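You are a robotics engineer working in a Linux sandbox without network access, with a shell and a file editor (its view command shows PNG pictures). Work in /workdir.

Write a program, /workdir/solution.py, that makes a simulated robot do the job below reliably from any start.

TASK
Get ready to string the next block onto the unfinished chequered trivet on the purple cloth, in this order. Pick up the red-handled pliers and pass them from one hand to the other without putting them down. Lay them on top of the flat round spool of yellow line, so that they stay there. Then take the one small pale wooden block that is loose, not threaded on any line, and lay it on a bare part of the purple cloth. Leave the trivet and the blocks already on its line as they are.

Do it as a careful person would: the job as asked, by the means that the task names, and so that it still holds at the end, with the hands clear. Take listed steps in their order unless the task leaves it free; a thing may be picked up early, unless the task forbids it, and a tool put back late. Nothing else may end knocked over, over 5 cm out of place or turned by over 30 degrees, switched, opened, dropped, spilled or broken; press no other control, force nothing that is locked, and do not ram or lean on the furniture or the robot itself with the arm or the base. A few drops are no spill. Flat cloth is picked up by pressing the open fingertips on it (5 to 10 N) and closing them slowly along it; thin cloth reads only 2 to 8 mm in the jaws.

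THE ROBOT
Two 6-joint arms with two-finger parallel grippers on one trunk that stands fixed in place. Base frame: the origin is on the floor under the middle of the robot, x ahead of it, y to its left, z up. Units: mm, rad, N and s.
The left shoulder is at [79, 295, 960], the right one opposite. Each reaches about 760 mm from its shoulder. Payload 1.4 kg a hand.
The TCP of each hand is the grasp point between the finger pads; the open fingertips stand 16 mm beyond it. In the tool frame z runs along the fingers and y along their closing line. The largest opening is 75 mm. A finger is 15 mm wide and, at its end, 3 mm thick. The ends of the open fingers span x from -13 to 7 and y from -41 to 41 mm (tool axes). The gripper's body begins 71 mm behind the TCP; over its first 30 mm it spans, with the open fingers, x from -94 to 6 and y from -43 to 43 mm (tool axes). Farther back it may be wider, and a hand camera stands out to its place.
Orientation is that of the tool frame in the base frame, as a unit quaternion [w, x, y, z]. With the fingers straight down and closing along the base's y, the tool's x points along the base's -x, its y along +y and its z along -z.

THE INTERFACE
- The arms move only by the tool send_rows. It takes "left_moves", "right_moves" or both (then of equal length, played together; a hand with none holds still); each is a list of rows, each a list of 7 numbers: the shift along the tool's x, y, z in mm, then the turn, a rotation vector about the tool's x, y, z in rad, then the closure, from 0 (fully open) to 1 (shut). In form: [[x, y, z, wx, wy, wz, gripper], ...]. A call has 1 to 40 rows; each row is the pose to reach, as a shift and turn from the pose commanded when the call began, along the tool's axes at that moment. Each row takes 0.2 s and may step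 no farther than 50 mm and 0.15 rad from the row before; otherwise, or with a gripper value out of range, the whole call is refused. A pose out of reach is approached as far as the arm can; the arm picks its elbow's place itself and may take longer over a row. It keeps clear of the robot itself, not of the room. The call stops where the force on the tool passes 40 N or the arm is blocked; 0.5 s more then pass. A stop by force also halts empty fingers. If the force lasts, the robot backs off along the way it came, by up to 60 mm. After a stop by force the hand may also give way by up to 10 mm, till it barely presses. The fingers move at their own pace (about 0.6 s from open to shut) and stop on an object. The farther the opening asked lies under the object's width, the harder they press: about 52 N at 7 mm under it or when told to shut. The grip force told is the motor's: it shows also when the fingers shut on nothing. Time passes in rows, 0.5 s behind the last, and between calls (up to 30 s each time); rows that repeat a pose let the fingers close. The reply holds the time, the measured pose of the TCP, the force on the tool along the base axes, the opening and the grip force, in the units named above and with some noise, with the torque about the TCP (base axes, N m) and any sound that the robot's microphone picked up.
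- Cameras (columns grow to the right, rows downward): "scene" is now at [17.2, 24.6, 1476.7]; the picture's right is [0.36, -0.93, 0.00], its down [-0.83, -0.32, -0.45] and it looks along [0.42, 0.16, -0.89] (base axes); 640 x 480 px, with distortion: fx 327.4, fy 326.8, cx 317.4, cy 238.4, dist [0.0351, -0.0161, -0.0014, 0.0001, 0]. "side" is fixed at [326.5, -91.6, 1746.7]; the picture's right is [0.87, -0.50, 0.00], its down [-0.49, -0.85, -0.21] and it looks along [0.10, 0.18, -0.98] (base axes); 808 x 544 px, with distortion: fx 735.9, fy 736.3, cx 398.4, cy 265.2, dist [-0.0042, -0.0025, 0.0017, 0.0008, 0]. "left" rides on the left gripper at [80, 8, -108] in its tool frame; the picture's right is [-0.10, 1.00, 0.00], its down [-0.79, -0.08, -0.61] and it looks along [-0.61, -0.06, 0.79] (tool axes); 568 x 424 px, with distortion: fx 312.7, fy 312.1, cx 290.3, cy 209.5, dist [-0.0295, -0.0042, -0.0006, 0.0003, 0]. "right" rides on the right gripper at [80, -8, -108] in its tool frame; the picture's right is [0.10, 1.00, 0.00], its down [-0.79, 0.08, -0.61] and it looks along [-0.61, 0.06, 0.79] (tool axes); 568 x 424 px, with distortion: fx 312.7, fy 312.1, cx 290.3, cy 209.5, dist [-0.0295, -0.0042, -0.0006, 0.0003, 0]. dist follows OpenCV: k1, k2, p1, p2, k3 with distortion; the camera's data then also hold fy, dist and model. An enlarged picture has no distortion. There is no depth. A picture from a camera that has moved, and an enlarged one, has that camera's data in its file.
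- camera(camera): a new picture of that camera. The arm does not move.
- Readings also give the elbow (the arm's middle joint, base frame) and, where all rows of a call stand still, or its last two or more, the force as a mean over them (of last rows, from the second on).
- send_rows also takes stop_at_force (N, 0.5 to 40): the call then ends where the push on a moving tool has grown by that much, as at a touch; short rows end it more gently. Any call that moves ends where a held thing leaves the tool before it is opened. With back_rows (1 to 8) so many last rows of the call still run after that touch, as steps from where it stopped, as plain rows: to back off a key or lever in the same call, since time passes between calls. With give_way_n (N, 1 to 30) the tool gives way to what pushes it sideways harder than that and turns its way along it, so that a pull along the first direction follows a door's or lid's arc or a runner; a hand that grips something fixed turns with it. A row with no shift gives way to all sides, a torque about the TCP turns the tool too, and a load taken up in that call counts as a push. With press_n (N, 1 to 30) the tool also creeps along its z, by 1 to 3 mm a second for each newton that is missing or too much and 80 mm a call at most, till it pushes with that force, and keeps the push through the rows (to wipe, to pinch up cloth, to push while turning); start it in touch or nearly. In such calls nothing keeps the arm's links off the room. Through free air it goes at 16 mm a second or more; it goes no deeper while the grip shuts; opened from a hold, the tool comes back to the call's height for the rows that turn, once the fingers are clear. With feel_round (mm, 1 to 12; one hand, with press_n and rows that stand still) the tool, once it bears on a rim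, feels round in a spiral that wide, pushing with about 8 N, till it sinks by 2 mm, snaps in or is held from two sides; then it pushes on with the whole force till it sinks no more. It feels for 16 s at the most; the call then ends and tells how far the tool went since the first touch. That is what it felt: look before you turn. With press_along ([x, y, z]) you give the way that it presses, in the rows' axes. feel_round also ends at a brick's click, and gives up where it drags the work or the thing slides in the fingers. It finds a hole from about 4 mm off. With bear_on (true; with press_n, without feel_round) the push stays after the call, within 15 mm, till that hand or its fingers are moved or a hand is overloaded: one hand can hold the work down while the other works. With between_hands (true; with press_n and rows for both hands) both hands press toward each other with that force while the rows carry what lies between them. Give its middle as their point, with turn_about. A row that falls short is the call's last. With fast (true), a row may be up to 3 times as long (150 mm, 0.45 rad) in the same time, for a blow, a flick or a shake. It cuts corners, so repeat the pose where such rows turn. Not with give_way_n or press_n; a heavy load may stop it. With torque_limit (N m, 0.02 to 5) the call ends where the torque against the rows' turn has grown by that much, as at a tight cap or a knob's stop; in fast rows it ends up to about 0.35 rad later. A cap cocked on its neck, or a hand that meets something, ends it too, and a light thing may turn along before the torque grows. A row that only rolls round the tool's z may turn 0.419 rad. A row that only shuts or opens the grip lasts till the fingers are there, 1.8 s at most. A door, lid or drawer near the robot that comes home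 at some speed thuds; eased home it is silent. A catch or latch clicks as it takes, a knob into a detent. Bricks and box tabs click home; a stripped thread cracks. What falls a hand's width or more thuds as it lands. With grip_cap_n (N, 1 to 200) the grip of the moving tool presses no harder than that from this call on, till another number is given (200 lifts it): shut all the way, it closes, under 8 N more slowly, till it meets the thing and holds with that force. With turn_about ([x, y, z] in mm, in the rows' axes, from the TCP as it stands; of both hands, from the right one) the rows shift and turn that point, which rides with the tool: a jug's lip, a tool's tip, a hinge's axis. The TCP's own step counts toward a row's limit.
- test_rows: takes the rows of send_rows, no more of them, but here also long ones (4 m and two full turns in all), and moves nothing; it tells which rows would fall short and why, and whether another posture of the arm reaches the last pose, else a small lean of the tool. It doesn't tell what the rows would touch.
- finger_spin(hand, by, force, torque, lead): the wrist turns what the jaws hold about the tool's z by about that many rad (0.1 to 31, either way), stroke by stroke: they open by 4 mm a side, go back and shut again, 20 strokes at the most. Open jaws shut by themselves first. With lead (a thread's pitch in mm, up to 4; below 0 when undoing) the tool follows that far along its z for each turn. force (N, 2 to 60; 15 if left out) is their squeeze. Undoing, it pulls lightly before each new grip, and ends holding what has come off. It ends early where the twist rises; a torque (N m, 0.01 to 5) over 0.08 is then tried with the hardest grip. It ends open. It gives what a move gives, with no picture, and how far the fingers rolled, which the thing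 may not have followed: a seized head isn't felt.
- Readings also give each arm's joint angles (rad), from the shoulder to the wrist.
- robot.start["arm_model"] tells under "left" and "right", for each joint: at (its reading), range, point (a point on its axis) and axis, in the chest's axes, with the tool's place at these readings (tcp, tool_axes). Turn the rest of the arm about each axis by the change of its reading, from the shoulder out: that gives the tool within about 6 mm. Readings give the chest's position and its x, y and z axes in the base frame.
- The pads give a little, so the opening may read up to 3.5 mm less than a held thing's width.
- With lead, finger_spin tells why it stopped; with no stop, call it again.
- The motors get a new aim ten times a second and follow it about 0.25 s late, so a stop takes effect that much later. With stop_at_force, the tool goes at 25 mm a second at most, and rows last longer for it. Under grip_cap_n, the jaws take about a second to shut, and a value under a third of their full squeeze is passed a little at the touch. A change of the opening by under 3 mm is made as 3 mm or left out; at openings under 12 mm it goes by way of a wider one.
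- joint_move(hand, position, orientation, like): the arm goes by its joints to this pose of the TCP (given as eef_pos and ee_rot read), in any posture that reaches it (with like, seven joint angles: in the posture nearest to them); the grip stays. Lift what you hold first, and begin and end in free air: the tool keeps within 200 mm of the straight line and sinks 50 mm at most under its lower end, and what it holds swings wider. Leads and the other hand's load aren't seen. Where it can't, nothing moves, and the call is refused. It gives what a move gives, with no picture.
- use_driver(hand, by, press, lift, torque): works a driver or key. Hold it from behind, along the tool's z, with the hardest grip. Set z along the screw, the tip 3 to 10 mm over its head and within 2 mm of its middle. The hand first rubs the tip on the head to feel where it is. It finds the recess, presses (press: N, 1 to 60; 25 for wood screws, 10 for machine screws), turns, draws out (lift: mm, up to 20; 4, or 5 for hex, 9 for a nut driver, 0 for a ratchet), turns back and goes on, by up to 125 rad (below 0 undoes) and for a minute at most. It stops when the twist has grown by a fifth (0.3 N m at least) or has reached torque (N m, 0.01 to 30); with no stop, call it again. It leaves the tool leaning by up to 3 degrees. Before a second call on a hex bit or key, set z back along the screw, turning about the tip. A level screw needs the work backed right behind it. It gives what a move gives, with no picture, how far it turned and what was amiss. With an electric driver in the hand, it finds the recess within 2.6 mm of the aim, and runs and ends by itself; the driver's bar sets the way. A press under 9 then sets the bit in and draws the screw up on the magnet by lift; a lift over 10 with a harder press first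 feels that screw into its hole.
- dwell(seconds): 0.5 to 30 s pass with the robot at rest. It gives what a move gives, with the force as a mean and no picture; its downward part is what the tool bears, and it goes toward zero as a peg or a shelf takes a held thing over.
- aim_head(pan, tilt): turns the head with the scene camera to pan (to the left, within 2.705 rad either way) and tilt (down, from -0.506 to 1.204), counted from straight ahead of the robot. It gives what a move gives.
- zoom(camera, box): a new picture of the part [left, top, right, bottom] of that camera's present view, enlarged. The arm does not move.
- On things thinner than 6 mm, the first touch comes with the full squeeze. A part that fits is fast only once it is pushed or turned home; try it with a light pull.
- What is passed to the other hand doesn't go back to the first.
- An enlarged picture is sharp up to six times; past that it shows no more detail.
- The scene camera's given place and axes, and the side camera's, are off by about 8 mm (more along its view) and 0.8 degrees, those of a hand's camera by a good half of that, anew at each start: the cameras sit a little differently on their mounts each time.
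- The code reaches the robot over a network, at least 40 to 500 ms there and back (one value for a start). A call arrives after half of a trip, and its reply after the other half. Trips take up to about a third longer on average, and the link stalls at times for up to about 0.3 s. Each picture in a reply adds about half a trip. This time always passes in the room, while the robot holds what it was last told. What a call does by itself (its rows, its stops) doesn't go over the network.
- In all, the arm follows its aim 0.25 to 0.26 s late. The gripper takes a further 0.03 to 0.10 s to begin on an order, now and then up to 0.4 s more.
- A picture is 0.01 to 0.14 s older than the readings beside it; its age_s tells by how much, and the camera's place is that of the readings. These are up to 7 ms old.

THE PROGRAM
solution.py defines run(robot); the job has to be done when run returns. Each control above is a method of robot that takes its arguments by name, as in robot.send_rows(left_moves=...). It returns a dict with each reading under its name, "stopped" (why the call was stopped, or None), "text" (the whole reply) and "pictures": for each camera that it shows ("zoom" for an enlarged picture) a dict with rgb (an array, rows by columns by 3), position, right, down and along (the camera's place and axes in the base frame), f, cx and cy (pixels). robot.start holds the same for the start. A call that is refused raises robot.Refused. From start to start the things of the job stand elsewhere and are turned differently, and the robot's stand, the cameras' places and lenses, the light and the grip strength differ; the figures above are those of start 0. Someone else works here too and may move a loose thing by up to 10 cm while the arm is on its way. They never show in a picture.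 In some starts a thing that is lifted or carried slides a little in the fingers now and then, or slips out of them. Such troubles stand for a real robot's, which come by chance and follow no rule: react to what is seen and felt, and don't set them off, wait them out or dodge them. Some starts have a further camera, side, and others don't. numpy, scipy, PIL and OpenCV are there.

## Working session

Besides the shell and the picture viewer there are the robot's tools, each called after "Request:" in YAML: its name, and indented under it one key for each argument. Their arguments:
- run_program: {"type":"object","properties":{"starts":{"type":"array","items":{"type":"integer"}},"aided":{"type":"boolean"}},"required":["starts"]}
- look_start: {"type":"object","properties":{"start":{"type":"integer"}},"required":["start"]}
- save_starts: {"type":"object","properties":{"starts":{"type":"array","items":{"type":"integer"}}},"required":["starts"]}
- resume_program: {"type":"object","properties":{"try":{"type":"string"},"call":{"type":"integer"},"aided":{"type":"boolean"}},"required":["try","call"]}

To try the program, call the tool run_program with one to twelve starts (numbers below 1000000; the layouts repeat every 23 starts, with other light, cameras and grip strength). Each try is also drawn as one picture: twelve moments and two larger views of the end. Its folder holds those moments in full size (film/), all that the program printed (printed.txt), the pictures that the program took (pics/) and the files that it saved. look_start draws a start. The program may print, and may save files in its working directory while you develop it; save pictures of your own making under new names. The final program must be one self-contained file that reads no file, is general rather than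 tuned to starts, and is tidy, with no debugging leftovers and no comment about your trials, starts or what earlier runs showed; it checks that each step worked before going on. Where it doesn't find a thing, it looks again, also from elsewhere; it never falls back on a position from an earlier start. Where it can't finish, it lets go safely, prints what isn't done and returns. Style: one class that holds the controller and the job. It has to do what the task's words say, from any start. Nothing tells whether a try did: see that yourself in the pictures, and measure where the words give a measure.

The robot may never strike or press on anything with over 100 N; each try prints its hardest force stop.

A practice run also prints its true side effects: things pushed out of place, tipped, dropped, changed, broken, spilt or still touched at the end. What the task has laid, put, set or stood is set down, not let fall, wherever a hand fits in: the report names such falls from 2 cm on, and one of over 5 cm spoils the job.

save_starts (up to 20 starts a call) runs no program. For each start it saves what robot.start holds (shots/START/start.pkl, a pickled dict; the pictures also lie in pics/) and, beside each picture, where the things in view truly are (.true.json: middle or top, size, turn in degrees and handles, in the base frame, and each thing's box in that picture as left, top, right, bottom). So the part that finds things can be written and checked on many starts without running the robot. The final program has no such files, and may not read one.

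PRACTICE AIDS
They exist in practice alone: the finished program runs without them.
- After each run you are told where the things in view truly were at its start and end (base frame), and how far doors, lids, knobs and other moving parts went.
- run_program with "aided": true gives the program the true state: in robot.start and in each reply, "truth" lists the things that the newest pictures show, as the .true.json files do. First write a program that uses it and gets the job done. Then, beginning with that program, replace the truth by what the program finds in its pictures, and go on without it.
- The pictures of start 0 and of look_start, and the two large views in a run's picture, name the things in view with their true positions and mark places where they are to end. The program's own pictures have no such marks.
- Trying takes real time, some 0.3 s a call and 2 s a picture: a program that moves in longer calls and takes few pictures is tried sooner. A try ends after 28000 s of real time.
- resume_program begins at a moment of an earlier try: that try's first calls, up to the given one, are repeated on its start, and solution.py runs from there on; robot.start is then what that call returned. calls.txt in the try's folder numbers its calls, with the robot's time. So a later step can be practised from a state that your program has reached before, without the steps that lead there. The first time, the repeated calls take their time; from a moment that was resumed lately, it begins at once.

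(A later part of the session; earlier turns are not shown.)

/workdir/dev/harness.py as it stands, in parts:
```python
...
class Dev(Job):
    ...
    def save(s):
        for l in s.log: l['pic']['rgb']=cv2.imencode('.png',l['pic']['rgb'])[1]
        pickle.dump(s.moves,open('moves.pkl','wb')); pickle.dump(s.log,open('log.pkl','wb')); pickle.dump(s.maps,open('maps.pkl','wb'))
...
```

View /workdir/runs/035_start180/film.png

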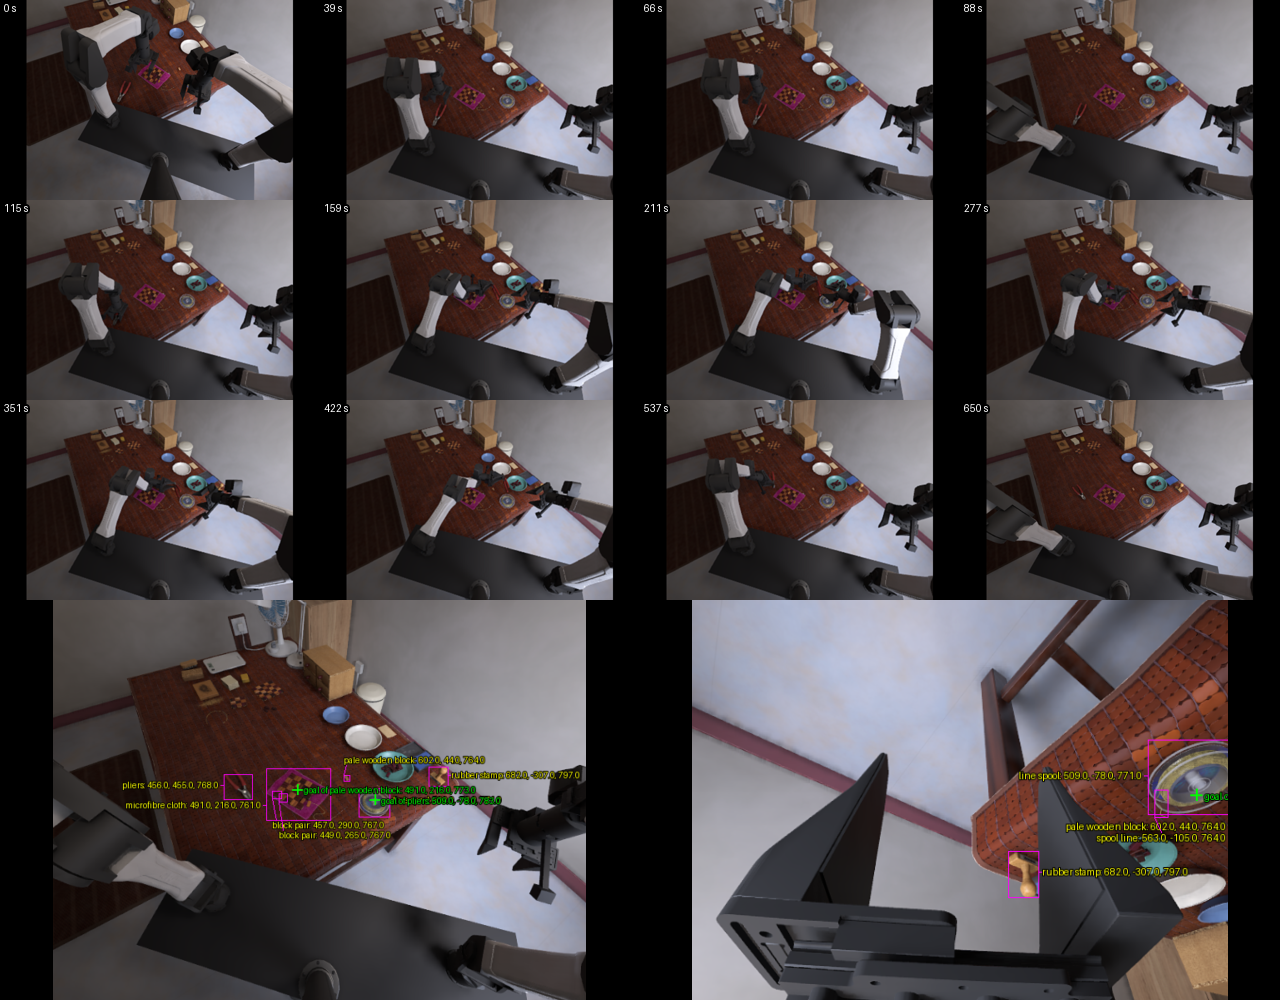

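```bash
cd /workdir && python3 - <<'E'
from PIL import Image, ImageDraw
items=['054_left','060_left','064_right','068_right','075_left','079_right','082_right','093_right','096_right']
W,H=533,398
im=Image.new('RGB',(W*3,H*3))
for i,n in enumerate(items):
    p=Image.open(f'runs/035_start180/pics/{n}.png').convert('RGB')
    c=p.resize((W,H),Image.LANCZOS)
    ImageDraw.Draw(c).text((5,5),f'{n}',fill=(255,255,0))
    im.paste(c,((i%3)*W,(i//3)*H))
im.save('/tmp/m180.png')
E
cat dev/parts/b_cam.py dev/parts/c_see.py
```

```text
# ---------------------------------------------------------------------------------------------- pictures

def project(picture, points):
    """Pixel places of points; those behind the camera come out far outside the picture."""
    position, axes = picture["pose"]
    local = (points - position) @ axes
    depth = np.maximum(local[..., 2], 1e-3)
    x, y = local[..., 0] / depth, local[..., 1] / depth
    k1, k2, p1, p2, k3 = picture.get("dist", np.zeros(5))
    r2 = np.minimum(x * x + y * y, 2.0)
    radial = 1 + r2 * (k1 + r2 * (k2 + r2 * k3))
    x, y = (x * radial + 2 * p1 * x * y + p2 * (r2 + 2 * x * x), y * radial + p1 * (r2 + 2 * y * y) + 2 * p2 * x * y)
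    pixels = np.stack([picture["cx"] + picture["f"] * x, picture["cy"] + picture.get("fy", picture["f"]) * y], -1)
    return np.clip(pixels, -2e4, 2e4).astype(np.float32)


def sample(picture, layer, points, outside=0.0):
    """Values of a layer of the picture where it shows a 2-D array of points."""
    return cv2.remap(layer.astype(np.float32, copy=False), project(picture, points), None, cv2.INTER_LINEAR,
                     borderValue=outside)


def blur(layer, sigma):
    return cv2.GaussianBlur(layer.astype(np.float32), (0, 0), sigma)


def grown(mask, radius):
    """A mask grown (or, below 0, shrunk) by so many cells."""
    disc = cv2.getStructuringElement(cv2.MORPH_ELLIPSE, (2 * abs(radius) + 1,) * 2)
    return (cv2.dilate if radius > 0 else cv2.erode)(mask.astype(np.uint8), disc) > 0


def reddish(rgb):
    """Where a picture has the red-brown of the table mat."""
    r, g, b = np.moveaxis(cv2.blur(rgb.astype(np.float32), (9, 9)), -1, 0)
    return (r > 1.3 * g) & (r > 1.3 * b) & (b < 1.2 * g + 3) & (r > 18)


def offset_pose(pose, offset):
    """A pose shifted by offset[:3] and turned about its own position by offset[3:]."""
    return pose[0] + offset[:3], turned(offset[3:]) @ pose[1]


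def weave_offset(picture, reading, mat_yaw, flat, guess):
    """How the hand truly stands against its reading: the offset under which the mat's weave looks regular.

    The picture's pose is that in the tool frame.  The view is laid onto the flat part of the table; the phase of
    the weave's two waves must then be the same everywhere, and its drift gives the error in turn and height.
    """
    cell, size, stride = 1.5, 300, 8
    waves = 2 * np.pi * heading(mat_yaw + np.array([0, np.pi / 2])) / WEAVE[:, None]
    mat = grown(reddish(picture["rgb"]), -2)
    brightness = np.log(picture["rgb"].sum(2) + 20.0)
    prior = np.diag(1 / np.array([6.0, 0.035, 0.035, 0.035]) ** 2)
    offset = guess.copy()
    for spacings in ((1,), (1, 3), (2, 6), (2, 6)):
        tool = offset_pose(reading, offset)
        view = dict(picture, pose=compose(tool, picture["pose"]))
        eye, along = view["pose"][0], view["pose"][1][:, 2]
        height = max(eye[2] - TABLE, 1.0)
        centre = eye[:2] + along[:2] * min(0.7 * height / max(-along[2], 1e-3), 150)
        grid = level_grid(centre - cell * size / 2, cell, (size, size), TABLE)
        depth = (grid - eye) @ along
        sharp = (depth > 5) & (depth ** 2 < 4 * height * view["f"])
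        seen = ((sample(view, mat, grid) > 0.5) & sharp & on_map(flat, grid)).astype(float)
        texture = sample(view, brightness, grid)
        texture = (texture - blur(texture * seen, 5) / (blur(seen, 5) + 1e-4)) * seen
        texture = np.clip(texture / np.sqrt(blur(texture ** 2, 8) / (blur(seen, 8) + 1e-3) + 1e-5), -3, 3)
        covered = blur(seen, 7)[::stride, ::stride] > 0.6
        rays, levers = grid[::stride, ::stride] - eye, grid[::stride, ::stride] - tool[0]
        moves = [np.broadcast_to(UP, rays.shape)] + [np.cross(axis, levers) for axis in np.eye(3)]
        slides = np.stack([move - rays * move[..., 2:] / rays[..., 2:] for move in moves], -1)
        slopes, drifts = [], []
        for wave in waves:
            phase = grid @ wave
            local = (blur(texture * np.cos(phase), 7) - 1j * blur(texture * np.sin(phase), 7))[::stride, ::stride]
            local, slope = local * covered, wave @ slides
            for n in spacings:
                for a, b in ((np.s_[n:], np.s_[:-n]), (np.s_[:, n:], np.s_[:, :-n])):
                    drift = local[a] * local[b].conj()
                    clear = np.abs(drift) > 0.003
                    slopes.append((slope[a] - slope[b])[clear])
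                    drifts.append(drift[clear])
        slopes, drifts = np.concatenate(slopes), np.concatenate(drifts)
        if len(drifts) < 50:
            return guess
        strength, drifts = np.abs(drifts) / np.abs(drifts).mean(), np.angle(drifts)
        weights, scatter = strength, 0.5
        for _ in range(6):
            weighted = slopes.T * weights / (4 * scatter) ** 2
            step = np.linalg.solve(weighted @ slopes + prior, weighted @ drifts + prior @ (guess - offset)[2:])
            misses = drifts - slopes @ step
            scatter = max(0.05, 1.5 * np.median(np.abs(misses)))
            weights = strength / (1 + (misses / (1.5 * scatter)) ** 2)
        offset[2:] += step
    return offset


def ramp(value, low, high):
    return np.clip((value - low) / (high - low), 0, 1)


def tints(rgb):
    """Hue in degrees, saturation and chroma."""
    r, g, b = np.moveaxis(blur(rgb, 0.9), -1, 0)
    top = np.maximum(r, np.maximum(g, b))
    chroma = top - np.minimum(r, np.minimum(g, b))
    return np.degrees(np.arctan2(np.sqrt(3) * (g - b), 2 * r - g - b)), chroma / (top + 6), chroma


def hue_of_mat(rgb, default):
    hue, saturation, chroma = tints(rgb)
    mat = reddish(rgb) & (saturation > 0.4) & (chroma > 20)
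    return float(np.median(hue[mat])) if mat.mean() > 0.08 else default


def colour_layers(rgb, mat_hue):
    """For each stuff that matters, how much each pixel looks like it (0 to 1); hues count from the mat's."""
    hue, saturation, chroma = tints(rgb)
    hue, lit = hue - mat_hue, ramp(chroma, 5, 14)
    cloth = ramp(hue, -20, -30) * ramp(hue, -85, -70) * ramp(saturation, 0.25, 0.4) * lit
    return {"handle": ramp(hue, -3, -6) * ramp(hue, -24, -17) * ramp(saturation, 0.35, 0.52) * lit,
            "steel": ramp(saturation, 0.45, 0.25),
            "wood": ramp(hue, 4.5, 8.5) * ramp(hue, 32, 24) * ramp(saturation, 0.12, 0.25) * lit,
            "line": ramp(hue, 15, 23) * ramp(hue, 70, 55) * ramp(saturation, 0.1, 0.25) * lit,
            "cloth": cloth,
            "not cloth": 1 - cloth,
            "mat": ramp(np.abs(hue), 13, 8) * ramp(saturation, 0.2, 0.35),
            "dull": -np.log(blur(rgb, 0.9).max(2) + 3 * chroma + 5) / 1.2}


def edge(layer, points, outward, radius=0.0, half_height=0.0, along=None):
    """Samples of a thing's outline: which layer it stands out in, and how its rim is rounded and how high.

    The outline runs level unless `along` tells its direction.
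    """
    points = np.asarray(points, float)
    outward = np.broadcast_to(unit(np.asarray(outward, float)), points.shape)
    along = np.cross(UP, outward) if along is None else np.broadcast_to(along, points.shape)
    return layer, points, outward, along, np.broadcast_to(radius, len(points))[:, None], half_height


def straight_edges(layer, corners, spacing, **rim):
    """The outline along level corners that go anticlockwise."""
    points, outward = [], []
    for a, b in zip(corners, corners[1:]):
        count = max(round(np.linalg.norm(b - a) / spacing), 1)
        points += [a + (b - a) * (i + 0.5) / count for i in range(count)]
        outward += [unit(np.cross(b - a, UP))] * count
    return edge(layer, points, np.array(outward), **rim)


def pliers_outline(gape):
    """Pliers, open by this angle, with x towards the nose and the origin near their balance point."""
    u = np.arange(-78, 13, 3.0)
    v, radius = (np.interp(u, HANDLE[:, 0], HANDLE[:, i]) for i in (1, 2))
    across = np.linspace(-3, 3, 6)[:, None] * [0, 1, 0]
    parts = []
    for side in (-1, 1):
        middle = np.stack([u, side * v, 0 * u], 1)
        half = [edge("handle", middle, out * np.cross(UP, np.gradient(middle, axis=0)), radius) for out in (-1, 1)]
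        half += [edge("handle", HANDLE[end] * [1, side, 0] + across, [out, 0, 0], *rim)
                 for end, out, rim in ((0, -1, (2.9, 2.1)), (-1, 1, (2.3, 4.3)))]
        half.append(straight_edges("steel", (JAW * [1, -side, 1])[::side], 3.5, half_height=4.7))
        swing = turned(side * gape / 2 * UP)
        parts += [(layer, HINGE + (points - HINGE) @ swing, outward @ swing, along @ swing, *rim)
                  for layer, points, outward, along, *rim in half]
    return parts


def block_outlines(layer):
    """The block on its broad and on its narrow side, from where its middle is when it lies flat."""
    corners = np.array([[1, 1, 0], [-1, 1, 0], [-1, -1, 0], [1, -1, 0], [1, 1, 0]])
    return [[straight_edges(layer, corners * [BLOCK[0] / 2 - 1, width / 2 - 1, 0] + (height - BLOCK[2]) / 2 * UP, 1.5,
                            radius=1, half_height=height / 2 - 1)] for width, height in (BLOCK[1:], BLOCK[:0:-1])]


def spool_outline():
    """The ring of line, from the middle of the spool's top."""
    out = heading(np.arange(48) * np.pi / 24)
    return [edge("line", 43 * out - 9 * UP, out, half_height=5.5), edge("line", 33.5 * out - 3 * UP, -out)]


def finger_outline(opening):
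    """The fingertips as the hand's camera sees them (tool frame)."""
    inner = [[x, 0, z] for x, z in ((-7, 10), (-14, 2.5), (-19, -5), (-24.5, -13.5), (-30, -22), (-35, -29.5))]
    outer = [[7.2, y, z] for y, z in ((2.6, 7.5), (3.5, 2.5), (4.5, -3.5), (5.6, -9.5), (7, -15.5), (9.9, -22.5))]
    parts = ((inner, [0, -1, 0], [0.6, 0, 0.8]), (outer, [0, 1, 0], [0, -0.2, 1]),
             ([[7.5, 1.5, 10.8]] * 4, [0.8, 0, 0.6], [0, 1, 0]))
    return [edge("dull", mirror * np.add(points, [0, opening / 2, 0]), mirror * outward, along=mirror * along)
            for mirror in np.array([[1, -1, 1], [1, 1, 1]]) for points, outward, along in parts]


def across_outline(picture, outline, poses, steps):
    """For each pose: the outline's points, their outward directions, and their layers' values so many mm outward."""
    found, top, back = [], poses[1][:, None, :, 2], np.swapaxes(poses[1], 1, 2)
    for layer, points, outward, along, radius, half_height in outline:
        points = placed(poses, points)
        normal = unit(np.cross(along @ back, points - picture["pose"][0]))
        outward = np.where(dot(normal, outward @ back)[..., None] < 0, -normal, normal)
        points = points + radius * outward + half_height * np.tanh(20 * dot(outward, top))[..., None] * top
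        values = [sample(picture, picture["layers"][layer], points + step * outward, np.nan) for step in steps]
        found.append((points, outward, np.stack(values, -1)))
    return [np.concatenate(parts, 1) for parts in zip(*found)]


def outline_match(picture, outline, poses, margin):
    """For each pose and point, how much more the stuff shows just inside the outline than outside; NaN if hidden."""
    return across_outline(picture, outline, poses, (-margin, margin))[2] @ [1, -1]


def edge_misses(picture, outline, pose, reach):
    """The outline's points, outward directions, how far outward the picture's edge lies, and how clear it is."""
    points, outward, values = (a[0] for a in across_outline(picture, outline, (pose[0][None], pose[1][None]),
                                                            np.linspace(-reach, reach, 15)))
    values = np.where(np.isfinite(values.sum(1, keepdims=True)), values, 0)
    inside, outside = values[:, :2].mean(1), values[:, -2:].mean(1)
    share = (values.mean(1) - outside) / np.maximum(inside - outside, 0.1)
    return points, outward, reach * (2 * np.clip(share, 0, 1) - 1), ramp(inside - outside, 0.25, 0.7)


def fit_outline(picture, outline, guess, spread, margin=3.0, unseen=0.0):
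    """Fits an outline to a picture near a guessed pose: a coarse search, then least squares on the edges.

    spread holds how far the guess may be off: shifts along and turns about the thing's own axes; unseen is what
    a point out of view counts for.  Gives the pose, how well the part of the outline that is in view matches
    (0 to 1), and the share that is in view.
    """
    def poses(steps):
        return compose(guess, ((steps * spread)[..., :3], turned((steps * spread)[..., 3:])))

    def cost(steps):
        match = np.nan_to_num(outline_match(picture, outline, poses(steps), margin), nan=unseen)
        return 0.01 * dot(steps, steps) - match.mean(1)

    best = minimise(cost, np.zeros(6), 1.0, rounds=8)[0]
    for reach in margin * np.array([1.5, 1.5, 1.2, 1, 0.8, 0.8]):
        position, axes = poses(best)
        points, outward, misses, clear = edge_misses(picture, outline, (position, axes), reach)
        slopes = np.hstack([outward @ guess[1], np.cross(points - position, outward) @ guess[1]]) * spread
        slopes = np.hstack([slopes, np.ones((len(slopes), 1))])     # blur may swell or shrink the whole outline
        step = np.zeros(7)
        for _ in range(4):
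            weighted = slopes.T * clear / (1 + ((misses - slopes @ step) / (0.25 * reach)) ** 2)
            step = np.linalg.solve(weighted @ slopes + np.eye(7), weighted @ misses - np.append(best, 0))
        best = best + step[:6]
    match = outline_match(picture, outline, poses(best[None]), 2.0)[0]
    seen = np.isfinite(match)
    return poses(best), match[seen].sum() / max(seen.sum(), 1), seen.mean()


def find_outline(picture, outline, anchors, height, where):
    """Finds a lying thing anywhere that the map layer `where` allows; gives what fit_outline gives.

    anchors are points of the thing that show its first layer: they are tried on the spots where that stands out.
    """
    grid = MAP_GRID + (height - TABLE) * UP
    layer = np.nan_to_num(sample(picture, picture["layers"][outline[0][0]], grid))
    shown = (blur(layer, 3 / MAP_CELL) - blur(layer, 14 / MAP_CELL)) * where
    spots = []
    while len(spots) < 40 and shown.max() > 0.15:
        row, column = np.unravel_index(shown.argmax(), MAP_SHAPE)
        spots.append(grid[row, column])
        cv2.circle(shown, (int(column), int(row)), round(9 / MAP_CELL), 0, -1)
    if not spots:
        return None, 0.0, 0.0
    spot, anchor, yaw = grid_of(range(len(spots)), range(len(anchors)), np.radians(np.arange(0, 360, 10)))
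    axes = turned(yaw[:, None] * UP)
    positions = np.array(spots)[spot] - dot(axes, np.array(anchors, float)[anchor, None])
    coarse = [(layer, *(values[::2] for values in rim), half_height) for layer, *rim, half_height in outline]
    scores = np.nan_to_num(outline_match(picture, coarse, (positions, axes), 4.0)).mean(1)
    fits = []
    for _ in range(3):
        i = scores.argmax()
        if scores[i] > -1:
            fits.append(fit_outline(picture, outline, (positions[i], axes[i]), [6, 6, 0, 0, 0, 0.17]))
        scores[np.linalg.norm(positions - positions[i], axis=1) < 15] = -1
    return max(fits, key=merit)


def merit(fit):
    return fit[1] * np.sqrt(fit[2])


def best_fit(fits, enough):
    """The best of some fits; those behind one that matches well enough are not made."""
    made = []
    for fit in fits:
        made.append(fit)
        if fit[1] > enough and fit[2] > 0.25:
            break
    return max(made, key=merit)


def prism(sections, half_height):
    """Points that span a thing of these half widths along its x; the first and the last are its ends."""
    points = [(x, side * y, z) for x, y in sections for side in (-1, 1) for z in (-half_height, half_height)]
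    return np.array([(sections[0][0], 0, 0)] + points + [(sections[-1][0], 0, 0)], float)


# For each thing: its outlines, the height of its origin, where its colour shows, what spans it,
# the least match that counts as seeing it, and how much of it must be in view to judge.
OUTLINES = {"pliers": [pliers_outline(gape) for gape in GAPES], "spool": [spool_outline()],
            "block": block_outlines("wood") + block_outlines("not cloth")}
ORIGIN_HEIGHT = {"pliers": PLIERS_HALF_HEIGHT, "spool": SPOOL_HEIGHT, "block": BLOCK[2] / 2}
ANCHORS = {"pliers": [(0, 16, 0), (0, -16, 0), (-35, 20, 0), (-35, -20, 0)], "spool": [(38, 0, 0)],
           "block": [(0, 0, 0), (5, 0, 0)]}
HULLS = {"pliers": prism([(-85, 27), (-35, 28), (10, 24), (55, 13), (87, 7)], PLIERS_HALF_HEIGHT),
         "spool": SPOOL_RADIUS * heading(np.arange(24) * np.pi / 12),
         "block": prism([(-BLOCK[0] / 2, BLOCK[1] / 2), (BLOCK[0] / 2, BLOCK[1] / 2)], BLOCK[2] / 2)}
LEAST_MATCH = {"pliers": 0.45, "spool": 0.33, "block": 0.64}
LEAST_SHARE = {"pliers": 0.25, "spool": 0.2, "block": 0.5}
WEIGHTS = {"pliers": 2.5, "block": 0.0}
SLANTS = {"pliers": 0.1, "block": 0.2}
BALANCE = {"pliers": np.array([8.0, 0, 0]), "block": np.zeros(3)}


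def span_of(held):
    """Points that span what a hand holds, in the tool frame."""
    return placed(held[1], HULLS[held[0]]) if held else np.zeros((0, 3))


def pieces_of(held):
    """What a hand holds, as convex pieces in the tool frame."""
    if held[0] != "pliers":
        return [span_of(held)]
    knots = [[(u, side * (v + y), z) for y, z in ((-r, 0), (r, 0), (0, -r), (0, r))]
             for side in (-1, 1) for u, v, r in HANDLE]
    pieces = [a + b for a, b in zip(knots, knots[1:]) if a[0][0] < b[0][0]]
    return [placed(held[1], np.array(piece)) for piece in pieces + [prism([(15, 19), (87, 9)], 5)]]


def find_thing(picture, name, where, support=TABLE, last=None):
    """The pose of a thing that lies on something of this height, or None.  Far from its last place it must be plain."""
    def judged(outline):
        pose, match, share = find_outline(picture, outline, ANCHORS[name], support + ORIGIN_HEIGHT[name], where)
        strayed = pose is not None and last is not None and level_distance(pose[0], last) > 200
        return pose, match - 0.16 * strayed, share

    fit = best_fit(map(judged, OUTLINES[name]), LEAST_MATCH[name] + 0.18)
    return fit[0] if merit(fit) > LEAST_MATCH[name] else None


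def fit_held_pliers(picture, guess, spread, pivot):
    """Fits of pliers that are in the air, the best first.

    Where the guess matches badly, they are also tried nearer and farther, slid, and swung about a pivot.
    """
    outline, unseen = OUTLINES["pliers"][0], 0.65
    fits = [fit_outline(picture, outline, guess, spread, unseen=unseen)]
    if fits[0][1] < 0.95:
        sight = unit(guess[0] - picture["pose"][0])
        guesses = [(guess[0] + depth * sight, guess[1]) for depth in (-16, 16)]
        for slide, swing in zip(*grid_of([-22, 0, 22], [-0.3, 0, 0.3])):
            axes = turned([0, swing, 0])
            guesses.append(compose(guess, (pivot - axes @ (pivot + [slide, 0, 0]), axes)))
        fits += [fit_outline(picture, outline, other, [12, spread[1], 12, 0.1, 0.15, 0.1], unseen=unseen)
                 for other in guesses]
    return sorted(fits, key=lambda fit: (unseen - fit[1]) * fit[2] - 0.025 * (fit is fits[0]))


def pads_on(pose):
    """Where the pads are in the frame of a thing whose pose in the tool frame is given."""
    return placed(inverse(pose), PADS[None])[0]


def squared_up(pose):
    """The pose in the tool frame that the closing jaws bring a thing to: square to them and midway between them."""
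    across = pose[1][:, np.abs(pose[1][1]).argmax()]
    turn = turned(np.cross(across, [0, np.sign(across[1]), 0]))
    return (PADS + turn @ (pose[0] - PADS)) * [1, 0, 1], turn @ pose[1]


def gape_of(picture, pose):
    """How far open pliers at this pose look."""
    poses = pose[0][None], pose[1][None]
    return GAPES[np.argmax([np.nansum(outline_match(picture, outline, poses, 3.0)) for outline in OUTLINES["pliers"]])]


def share_in_view(picture, name, pose):
    return np.isfinite(outline_match(picture, OUTLINES[name][0], (pose[0][None], pose[1][None]), 2.0)).mean()


def seems_there(picture, name, pose):
    """Whether a thing seems to be in its place, however unclear its edges are."""
    if name == "spool":
        disc = pose[0] + np.array([0.2, 0.4, 0.6])[:, None, None] * HULLS[name]
        mat = sample(picture, picture["layers"]["mat"], disc, np.nan)
        return np.nansum(mat) <= 0.4 * np.isfinite(mat).sum()
    inside = across_outline(picture, OUTLINES[name][0], (pose[0][None], pose[1][None]), [-3.0])[2]
    return np.nansum(inside) > {"pliers": 0.7, "block": 0.35}[name] * np.isfinite(inside).sum()


def track_thing(picture, name, expected, leeway):
    """The pose of a thing that lies about where expected, or None."""
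    spread = [leeway, leeway, 0, 0, 0, {"pliers": 0.1, "spool": 0, "block": 0.2}[name]]
    pose, match, share = best_fit((fit_outline(picture, outline, expected, spread) for outline in OUTLINES[name]), 0.86)
    return pose if match > 0.5 and share > 0.5 * LEAST_SHARE[name] else None


def track_cloth(picture, bare, expected):
    """Where a picture shows the expected spot of the cloth, by laying the map's bare cloth over it; or None."""
    reach, search = 60, 24
    grid = level_grid(expected[0][:2] - MAP_CELL * (reach + search), MAP_CELL, (2 * (reach + search) + 1,) * 2,
                      expected[0][2])
    purple = sample(picture, picture["layers"]["cloth"], grid, np.nan)[search:-search, search:-search]
    scores = cv2.matchTemplate(on_map(bare, grid).astype(np.float32), np.nan_to_num(2 * purple - 1), cv2.TM_CCORR)
    if scores.max() < max(0.35 * np.nansum(purple), 300):
        return None
    row, column = np.unravel_index(scores.argmax(), scores.shape)
    return expected[0] - MAP_CELL * np.array([column - search, row - search, 0]), expected[1]


def covered(shape, pieces):
    """A mask of the convex hulls of these sets of pixels."""
    mask = np.zeros(shape, np.uint8)
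    for pixels in pieces:
        cv2.fillConvexPoly(mask, cv2.convexHull(pixels.astype(np.int32)), 1)
    return mask > 0


def footprint(name, pose):
    return covered(MAP_SHAPE, [cells(placed(pose, HULLS[name]))])


def masked(picture, mask):
    """A picture whose layers are unknown under a mask."""
    return dict(picture, layers={name: np.where(mask, np.float32(np.nan), layer)
                                 for name, layer in picture["layers"].items()})


def hidden(picture, pieces):
    """A picture whose layers are unknown behind these convex pieces."""
    return masked(picture, grown(covered(picture["rgb"].shape[:2], [project(picture, piece) for piece in pieces]), 3))


def gripper_pieces(opening):
    """What a hand's camera sees of its own gripper, as convex pieces in the tool frame."""
    tip = [(-8, 0, 16), (7, 0, 16), (7, 3, 16), (-8, 3, 16)]
    waist = [(-36, 0, -20), (8, 0, -20), (8, 16, -20), (-36, 10, -20)]
    root = [(-50, 0, -38), (-91, 0, -52), (-91, 10, -52), (9, 0, -55), (9, 34, -50), (9, 34, -70)]
    pieces = [(np.array(piece) + [0, opening / 2, 0]) * [1, side, 1]
              for side in (-1, 1) for piece in (tip + waist, waist + root)]
    return pieces + [np.array([(x, y, z) for x in (-94, 8) for y in (-55, 55) for z in (-56, -85)])]


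def plan_view(pictures):
    """Pictures from one place, joined into one that looks straight down and lies on the map's cells."""
    rgb = np.zeros(MAP_SHAPE + (3,), np.float32)
    for picture in pictures:
        colours = sample(picture, picture["rgb"], MAP_GRID, (np.nan,) * 3)
        rgb = np.where(np.isfinite(colours), colours, rgb)
    eye = pictures[0]["pose"][0]
    cx, cy = (eye[:2] - MAP_ORIGIN) / MAP_CELL
    return {"rgb": rgb, "pose": (eye, np.diag([1.0, 1, -1])), "f": (eye[2] - TABLE) / MAP_CELL, "cx": cx, "cy": cy}


def pale_spots(plan):
    """Where a plan shows something far lighter than its surroundings, as the block is and no tile of the mat."""
    green = plan["rgb"][..., 1]
    return grown(blur(green, 2) > 1.8 * cv2.medianBlur(green.astype(np.uint8), 41), 4)


def weave_yaw(plan, mat):
    """The direction of the mat's longer pitch, from the two peaks in the spectrum of a plan view."""
    size = 1024
    brightness = np.log(plan["rgb"].sum(2) + 20)
    texture = np.clip(brightness - blur(brightness, 5), -0.3, 0.3) * blur(grown(mat, -8), 4)
    power = blur(np.abs(np.fft.fftshift(np.fft.fft2(texture, (size, size)))) ** 2, 1.5)
    yaws = np.radians(np.arange(0, 180, 0.2))
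    peaks = size / 2 + heading(yaws + [[0], [np.pi / 2]]) * size * MAP_CELL / WEAVE[:, None, None]
    strength = cv2.remap(power, *np.moveaxis(peaks[..., :2], -1, 0).astype(np.float32), cv2.INTER_LINEAR)
    return yaws[strength.prod(0).argmax()]


def largest(mask):
    """The largest connected part of a mask."""
    _, labels, stats, _ = cv2.connectedComponentsWithStats(mask.astype(np.uint8), connectivity=4)
    return labels == 1 + stats[1:, cv2.CC_STAT_AREA].argmax() if len(stats) > 1 else mask


def filled(mask, convex=False):
    """A mask with its holes filled, or with each part's convex hull filled."""
    contours = cv2.findContours(mask.astype(np.uint8), cv2.RETR_EXTERNAL, cv2.CHAIN_APPROX_SIMPLE)[0]
    contours = [cv2.convexHull(contour) for contour in contours] if convex else contours
    return cv2.drawContours(np.zeros(mask.shape, np.uint8), contours, -1, 1, -1) > 0


def distance_from(mask):
    """For each map cell, the distance to the mask in mm."""
    return cv2.distanceTransform((~mask).astype(np.uint8), cv2.DIST_L2, 5) * MAP_CELL
```

View /tmp/m180.png

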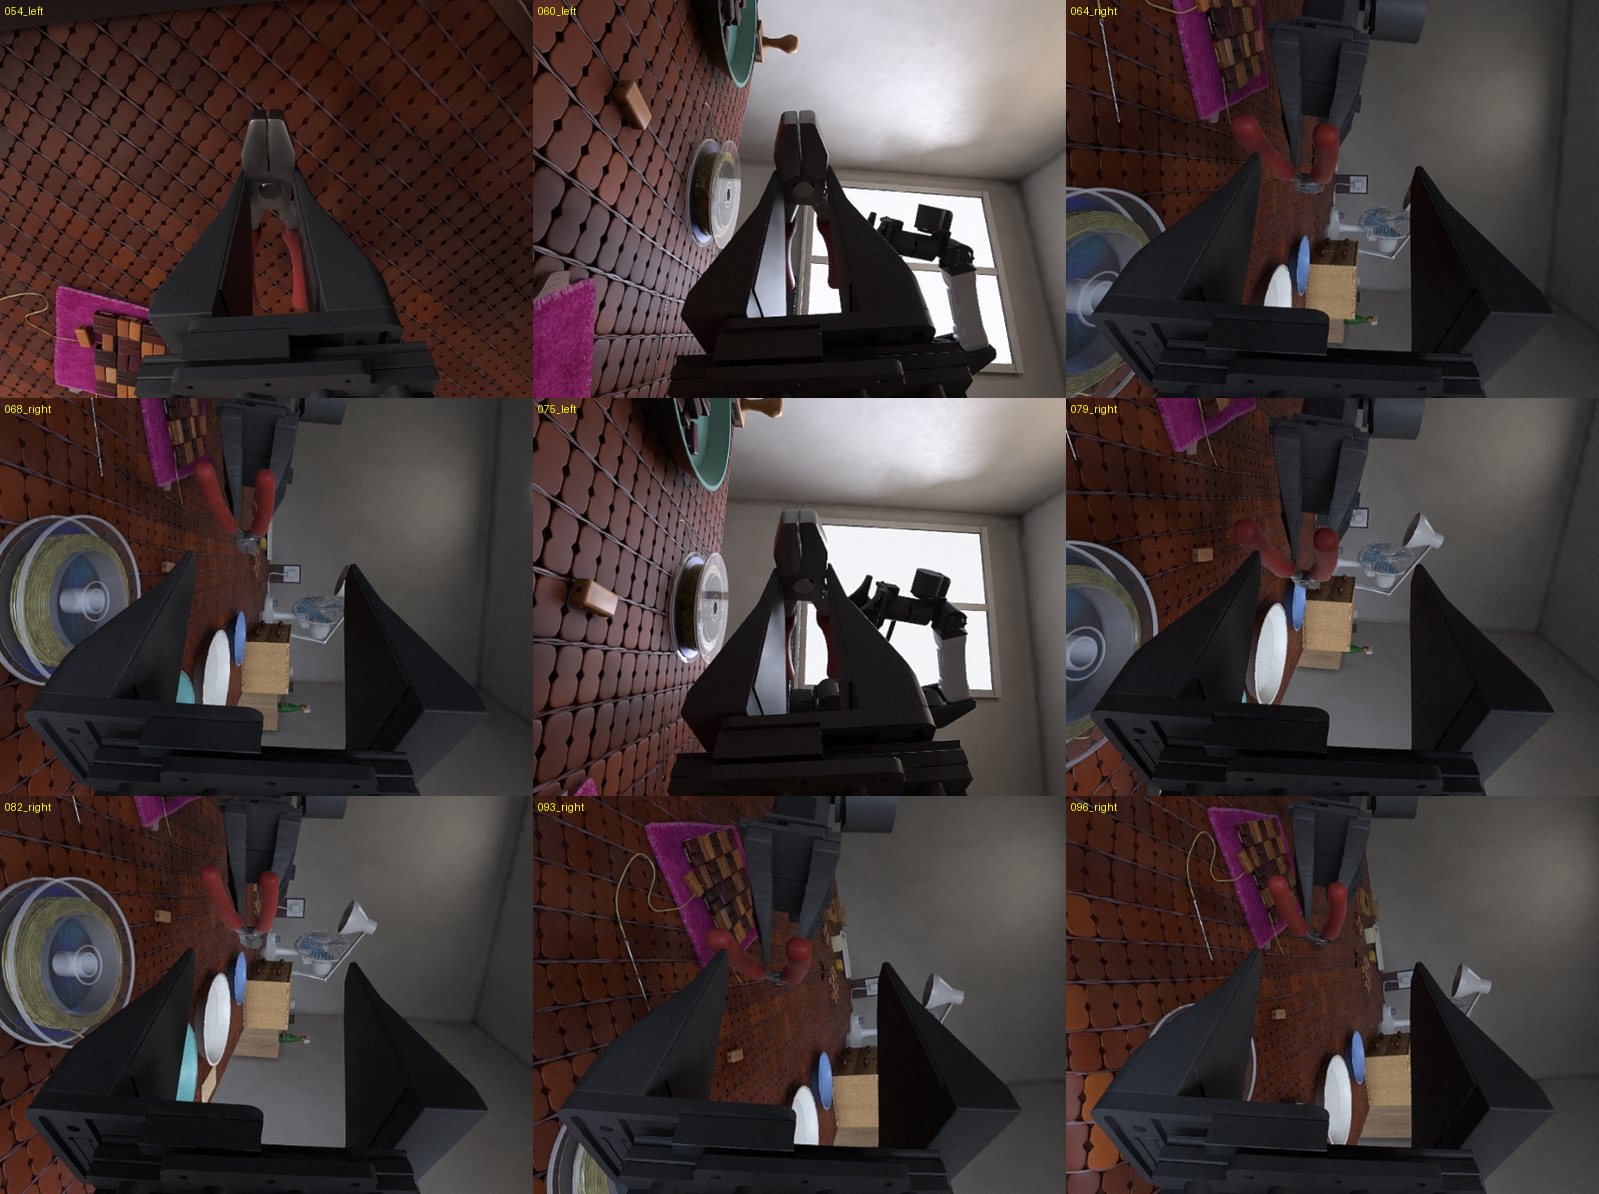

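```bash
cd /workdir && cat dev/wrapper.py dev/brief.sh; ls dev; cat dev/parts/a_geom.py
```

```text
import sys; sys.path.insert(0,'/workdir/dev')
from harness import dev_run as run
#!/bin/bash
# brief.sh RUN [width] : the log without plain moves and repeats
grep -v -E ' move [lr] | grip [lr] |^ *[0-9.]+ +< [a-z_]+ +None|(grasp|taking|pull) (left|right) \(inf' /workdir/runs/${1/_/_start}/dbg.txt | sed -E "s/  +/ /g; s/\[ /[/g; s/\. / /g; s/\.\]/]/g; s/\.0,/,/g; s/np\.//g; s/'//g; s/ x\[[^]]*\]//g; s/( [0-9.-]+\/[0-9.]+){4,}/ ../g; s/\.[0-9] / /g" | awk '{k=$0; sub(/^ *[0-9.]+ /,"",k); if (k!=p1 && k!=p2 && k!=p3) print; p3=p2; p2=p1; p1=k}' | cut -c1-${2:-150}
__pycache__
base.py
base2.py
base3.py
brief.sh
build.sh
cat.py
crop.py
ed.py
exp1.py
harness.py
job.py
job_013.py
job_before_tidy.py
job_v020.py
job_v022.py
job_v025.py
job_v027.py
job_v032.py
kin.py
lat1.py
lay.py
m1.png
m152.png
m155.png
m166.png
m2.png
mc.npy
mont.py
parts
plate.py
plotid.py
reach.py
rect.py
show.py
sum.py
summ.py
summ2.py
t1.py
t10.py
t11.py
t12.py
t13.py
t14.py
t15.py
t16.py
t17.py
t18.py
t19.py
t2.py
t20.py
t21.py
t22.py
t23.py
t24.py
t25.py
t26.py
t27.py
t28.py
t29.py
t3.py
t30.py
t31.py
t32.py
t33.py
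t34.py
t4.py
t40.py
t41.py
t42.pkl
t42.py
t43.py
t44.py
t45.py
t5.py
t6.pkl
t6.py
t7.py
t8.py
t9.pkl
t9.py
tints.pkl
weave.py
wrapper.py
"""Pass the pliers from hand to hand, lay them on the spool, then lay the loose block on the cloth.

Lengths are in mm and angles in rad.  A pose is a pair (position, axes); the geometric helpers
take whole arrays of poses, so that many candidates can be judged at once.
"""
import re

import cv2
import numpy as np
from scipy.spatial.transform import Rotation

UP = np.array([0.0, 0.0, 1.0])
SIDE = {"left": 1, "right": -1}
OTHER = {"left": "right", "right": "left"}

# The robot.
UPPER_ARM, FOREARM, WRIST, HAND, TCP_OFFSET, ELBOW_BEND = 264.0, 252.2, 74.0, 166.3, 44.0, 0.2402
JOINT_LOW = np.array([-2.583, -1.536, 0.035, -1.536, 0.035, -2.059])
JOINT_HIGH = np.array([3.019, 2.059, 3.054, 1.536, 3.107, 2.059])
JOINT_PLAY = np.array([4, 12, 8, 4, 4, 5]) * 1e-3          # what friction holds each joint back by
JOINT_STIFFNESS = np.array([80, 80, 80, 12, 12, 12]) * 1e3   # N mm a rad
PLATE = np.array([[-70.0, -432.0, 830.0], [170.0, 432.0, 895.0]])   # the arms' mounting plate
FULL_OPENING = 75.0
PADS = np.array([-1.0, 0.0, 9.0])                           # where the pads meet a low thing (tool frame)
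HOVER = 70.0                                                # how far off a hand stops to look before it comes down
STAND_OFF = 90.0                                            # the same, before it takes something from the other hand
PRESS = 7.0                                                 # how far the soft arm is sent beyond a touch
EASE = 1.0                                                  # how far above that touch it is sent to ease off
RELEASE = 9.0                                               # how far the fingers open to let go
WELL_LAID = 25.0                                            # how far off the spool's middle the pliers may balance
TRIES = 9
FELL_SHORT = r"as far as the arm can: rows? (\d+).*?short by ([\d.]+) mm and ([\d.]+) rad"
PARKING = {"left": (np.array([130.0, 530, 960]), 1.27), "right": (np.array([290.0, -360, 960]), -0.25)}
SURVEY_SPOTS = np.array([[330, 400, 760.0], [620, 300, 760], [400, 0, 760], [680, -80, 760]])

# The things.
TABLE = 760.0
WEAVE = np.array([17.0, 14.87])                             # pitch of the table mat's tiles
BLOCK = np.array([25.0, 13.0, 8.0])
SPOOL_RADIUS, SPOOL_HEIGHT = 55.5, 22.0
HANDLE = np.array([[-82, 20.3, 6.7], [-60, 21, 6.65], [-40, 20.85, 6.7], [-25, 19.7, 6.8], [-12, 18.2, 7.05],
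                   [-3, 16.8, 7.4], [4, 15.5, 8.2], [9, 14.7, 8.7], [13.5, 14, 8.3]])   # place, offset, radius
JAW = np.array([[40, 11.4, 0], [69.5, 12.5, 0], [87.5, 6.7, 0], [87.5, 0, 0]])   # one side of the pliers' head
HINGE = np.array([47.0, 0, 0])
GAPES = np.radians(np.arange(0, 37, 6))                     # how far open the pliers may lie
PLIERS_HALF_HEIGHT = 8.0
TURNED_OVER = np.zeros(3), np.diag([1.0, -1, -1])
CLOTH_AREA = 197.0 * 157.0
CLUTTER_HEIGHT = 33.0
DRAPE = 50.0                                                # how much of the mat's rim may hang over the table's edge
MAT_HUE = 11.0
MAP_ORIGIN, MAP_CELL, MAP_SHAPE = np.array([100.0, -600.0]), 1.5, (900, 600)


def unit(vectors):
    return vectors / np.maximum(np.linalg.norm(vectors, axis=-1, keepdims=True), 1e-9)


def dot(a, b):
    return np.sum(a * b, axis=-1)


def heading(angle):
    """The level unit vector at this angle from the base's x."""
    return np.stack([np.cos(angle), np.sin(angle), np.zeros_like(angle)], -1)


def turned(vectors):
    """Rotation matrices of rotation vectors."""
    vectors = np.asarray(vectors, float)
    return Rotation.from_rotvec(vectors.reshape(-1, 3)).as_matrix().reshape(vectors.shape + (3,))


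def turn_of(axes):
    """Rotation vectors of rotation matrices."""
    return Rotation.from_matrix(axes.reshape(-1, 3, 3)).as_rotvec().reshape(axes.shape[:-1])


def placed(pose, points):
    """Points given in the frame of a pose, in the frame that the pose is given in."""
    return pose[0][..., None, :] + points @ np.swapaxes(pose[1], -1, -2)


def compose(outer, inner):
    return outer[0] + dot(outer[1], inner[0][..., None, :]), outer[1] @ inner[1]


def inverse(pose):
    axes = np.swapaxes(pose[1], -1, -2)
    return -dot(axes, pose[0][..., None, :]), axes


def pointing_down(yaw, tilt=0.0):
    """Tool axes with level jaws, the camera on the side opposite to yaw and the fingers tilted towards yaw."""
    yaw, tilt = np.broadcast_arrays(np.asarray(yaw, float), np.asarray(tilt, float))
    z = np.sin(tilt)[..., None] * heading(yaw) - np.cos(tilt)[..., None] * UP
    y = heading(yaw + np.pi / 2)
    return np.stack([np.cross(y, z), y, z], -1)


def arm_base(hand):
    return np.array([60.0, 300.0 * SIDE[hand], 960.0])


def forward(hand, q):
    """The tool's pose and the places of shoulder, elbow, wrist and hand joint at these joint angles."""
    side = SIDE[hand]
    out = heading(-side * q[..., 0])

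    def link(pitch):
        return np.sin(pitch)[..., None] * out + np.cos(pitch)[..., None] * UP

    pitch = q[..., 1] + q[..., 2] + q[..., 3]
    shoulder = arm_base(hand) + 20 * out
    elbow = shoulder + UPPER_ARM * link(q[..., 1])
    wrist = elbow + FOREARM * link(q[..., 1] + q[..., 2] - ELBOW_BEND)
    knuckle = wrist + WRIST * link(pitch)
    swing, roll = side * (q[..., 4:5] - np.pi / 2), -side * q[..., 5:6]
    z = np.cos(swing) * link(pitch) + np.sin(swing) * np.cross(UP, out)
    unrolled = link(pitch + np.pi / 2)
    x = np.cos(roll) * unrolled + np.sin(roll) * np.cross(z, unrolled)
    pose = knuckle + HAND * z + TCP_OFFSET * x, np.stack([x, np.cross(z, x), z], -1)
    return pose, (shoulder, elbow, wrist, knuckle)


def solve_arm(hand, pose):
    """Joint angles for a tool pose, and the room left to the arm's limits in mm (below 0: out of reach)."""
    side = SIDE[hand]
    x, z = pose[1][..., 0], pose[1][..., 2]
    knuckle = pose[0] - TCP_OFFSET * x - HAND * z - arm_base(hand)
    azimuth = np.arctan2(knuckle[..., 1], knuckle[..., 0])
    out = heading(azimuth)
    swing = np.arcsin(np.clip(dot(z, np.cross(UP, out)), -1, 1))
    pitch = np.arctan2(dot(z, out), z[..., 2]) % (2 * np.pi)
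    ahead, above = dot(knuckle, out) - 20 - WRIST * np.sin(pitch), knuckle[..., 2] - WRIST * np.cos(pitch)
    span = np.hypot(ahead, above)
    bend = np.arccos(np.clip((span ** 2 - UPPER_ARM ** 2 - FOREARM ** 2) / (2 * UPPER_ARM * FOREARM), -1, 1))
    lean = np.arctan2(ahead, above) - np.arctan2(FOREARM * np.sin(bend), UPPER_ARM + FOREARM * np.cos(bend))
    unrolled = np.cos(pitch)[..., None] * out - np.sin(pitch)[..., None] * UP
    roll = np.arctan2(dot(x, np.cross(z, unrolled)), dot(x, unrolled))
    elbow = bend + ELBOW_BEND
    q = np.stack([-side * azimuth, lean, elbow, pitch - lean - elbow, np.pi / 2 + side * swing, -side * roll], -1)
    return q, np.minimum(UPPER_ARM + FOREARM - span, joint_room(q))


def joint_room(q):
    """How far the joints are from their ends, as the way of a point 100 mm from the axis."""
    return 100 * np.minimum(q - JOINT_LOW, JOINT_HIGH - q).min(-1)


def sag(hand, q, weight):
    """How far a weight at the TCP (N) deflects each joint."""
    height = forward(hand, q)[0][0][..., 2:]
    nudged = forward(hand, q[..., None, :] + 1e-3 * np.eye(6))[0][0][..., 2]
    return -weight * (nudged - height) / 1e-3 / JOINT_STIFFNESS


def play(hand, q):
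    """What friction holds each joint back by; the shoulder's grows as the arm reaches out."""
    shoulder, _, _, knuckle = forward(hand, q)[1]
    return JOINT_PLAY * [1, np.linalg.norm((knuckle - shoulder)[:2]) / 400, 1, 1, 1, 1]


def fingertips(opening):
    return np.array([[x, side * (opening / 2 + 1.5), 16.0] for side in (-1, 1) for x in (-8, 7)])


def hand_hull(opening):
    """Points that span the gripper behind its fingertips, with its motor and camera (tool frame)."""
    finger = [(8, 17, -20), (9, 33, -55), (9, 33, -68), (-29, 7, -11), (-50, 10, -38), (-91, 10, -52)]
    points = [(x, side * (opening / 2 + y), z) for side in (-1, 1) for x, y, z in finger]
    points += [(x, y, z) for x in (-94, -44, 6) for y in (-43, 0, 43) for z in (-71, -100)]
    points += [(-44 + 34 * np.cos(a), 34 * np.sin(a), z) for a in np.arange(6) * np.pi / 3 for z in (-140, -185)]
    points += [(x, y, z) for y in (-22, 22) for x, z in ((103, -114), (84, -99), (90, -132))]
    return np.array(points + [(30, 0, -112), (57, 0, -112)], float)


def off_segment(points, start, end):
    """Distance of points from a segment."""
    start, along = start[..., None, :], (end - start)[..., None, :]
    share = np.clip(dot(points - start, along) / dot(along, along), 0, 1)
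    return np.linalg.norm(points - start - share[..., None] * along, axis=-1)


def off_plate(points):
    """Distance of points from the mounting plate, below 0 inside it."""
    beyond = np.maximum(PLATE[0] - points, points - PLATE[1])
    return np.linalg.norm(np.maximum(beyond, 0), axis=-1) + np.minimum(beyond.max(-1), 0)


def level_grid(corner, cell, shape, height):
    rows, columns = np.indices(shape)
    return np.stack([corner[0] + cell * columns, corner[1] + cell * rows, np.full(shape, height)], -1)


MAP_GRID = level_grid(MAP_ORIGIN, MAP_CELL, MAP_SHAPE, TABLE)
BY_PLATE = MAP_GRID[..., 0] < PLATE[1, 0] + 50              # where the plate may hide the table from the head


def cells(points):
    """Column and row of the map's cells under these points."""
    return np.rint((points[..., :2] - MAP_ORIGIN) / MAP_CELL).astype(np.int32)


def on_map(layer, points):
    """A map layer's values under these points."""
    cell = cells(points)
    return layer[np.clip(cell[..., 1], 0, MAP_SHAPE[0] - 1), np.clip(cell[..., 0], 0, MAP_SHAPE[1] - 1)]


def best_spot(layer):
    """The point of the table where a map layer is greatest."""
    return MAP_GRID[np.unravel_index(layer.argmax(), MAP_SHAPE)]


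def level_distance(a, b):
    return np.linalg.norm((a - b)[..., :2], axis=-1)


def within(point, radius):
    """The map's cells near a point."""
    return level_distance(MAP_GRID, point) < radius


def angle_between(axes, other):
    return np.arccos(np.clip((np.sum(axes * other, axis=(-1, -2)) - 1) / 2, -1, 1))


def short_of(value, wanted):
    return np.maximum(wanted - value, 0)


def grid_of(*values):
    """Every combination of the values, one flat array for each."""
    return [a.ravel() for a in np.meshgrid(*values)]


def cheapest(costs, poses):
    """The least cost and its pose."""
    i = np.argmin(costs)
    return costs[i], (poses[0][i], poses[1][i])


def minimise(cost, start, spread, rounds=12, count=200):
    """Cross-entropy search.  cost takes an array of candidates; gives the best one and its cost."""
    random = np.random.default_rng(0)
    best = mean = np.asarray(start, float)
    covariance = np.diag(np.square(np.broadcast_to(spread, best.shape)) + 1e-12)
    for _ in range(rounds):
        steps = random.standard_normal((count, len(best))) @ np.linalg.cholesky(covariance).T
        candidates = np.vstack([best, mean + steps])
        costs = cost(candidates)
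        elite = candidates[np.argsort(costs)[:count // 8]]
        covariance = 0.25 * covariance + 0.75 * (elite - mean).T @ (elite - mean) / len(elite)
        best, mean = elite[0], elite.mean(0)
    return best, costs.min()


def yaw_of(pose):
    return np.arctan2(pose[1][..., 1, 0], pose[1][..., 0, 0])


def lying(x, y, yaw, height):
    """Level poses."""
    return np.stack(np.broadcast_arrays(x, y, height), -1).astype(float), turned(np.asarray(yaw)[..., None] * UP)


def standing(spot, axes, opening, height):
    """Tool poses with the pads over a spot and the lowest fingertip at a height."""
    position = spot - axes @ PADS
    position[..., 2] = height - (axes[..., 2, :] @ fingertips(opening).T).min(-1)
    return position, axes


def backed_off(pose, distance):
    """A tool pose drawn back, half upward and half along the fingers."""
    position = pose[0] + np.asarray(distance)[..., None] * unit(UP - pose[1][..., 2])
    return position, np.broadcast_to(pose[1], position.shape + (3,))
```

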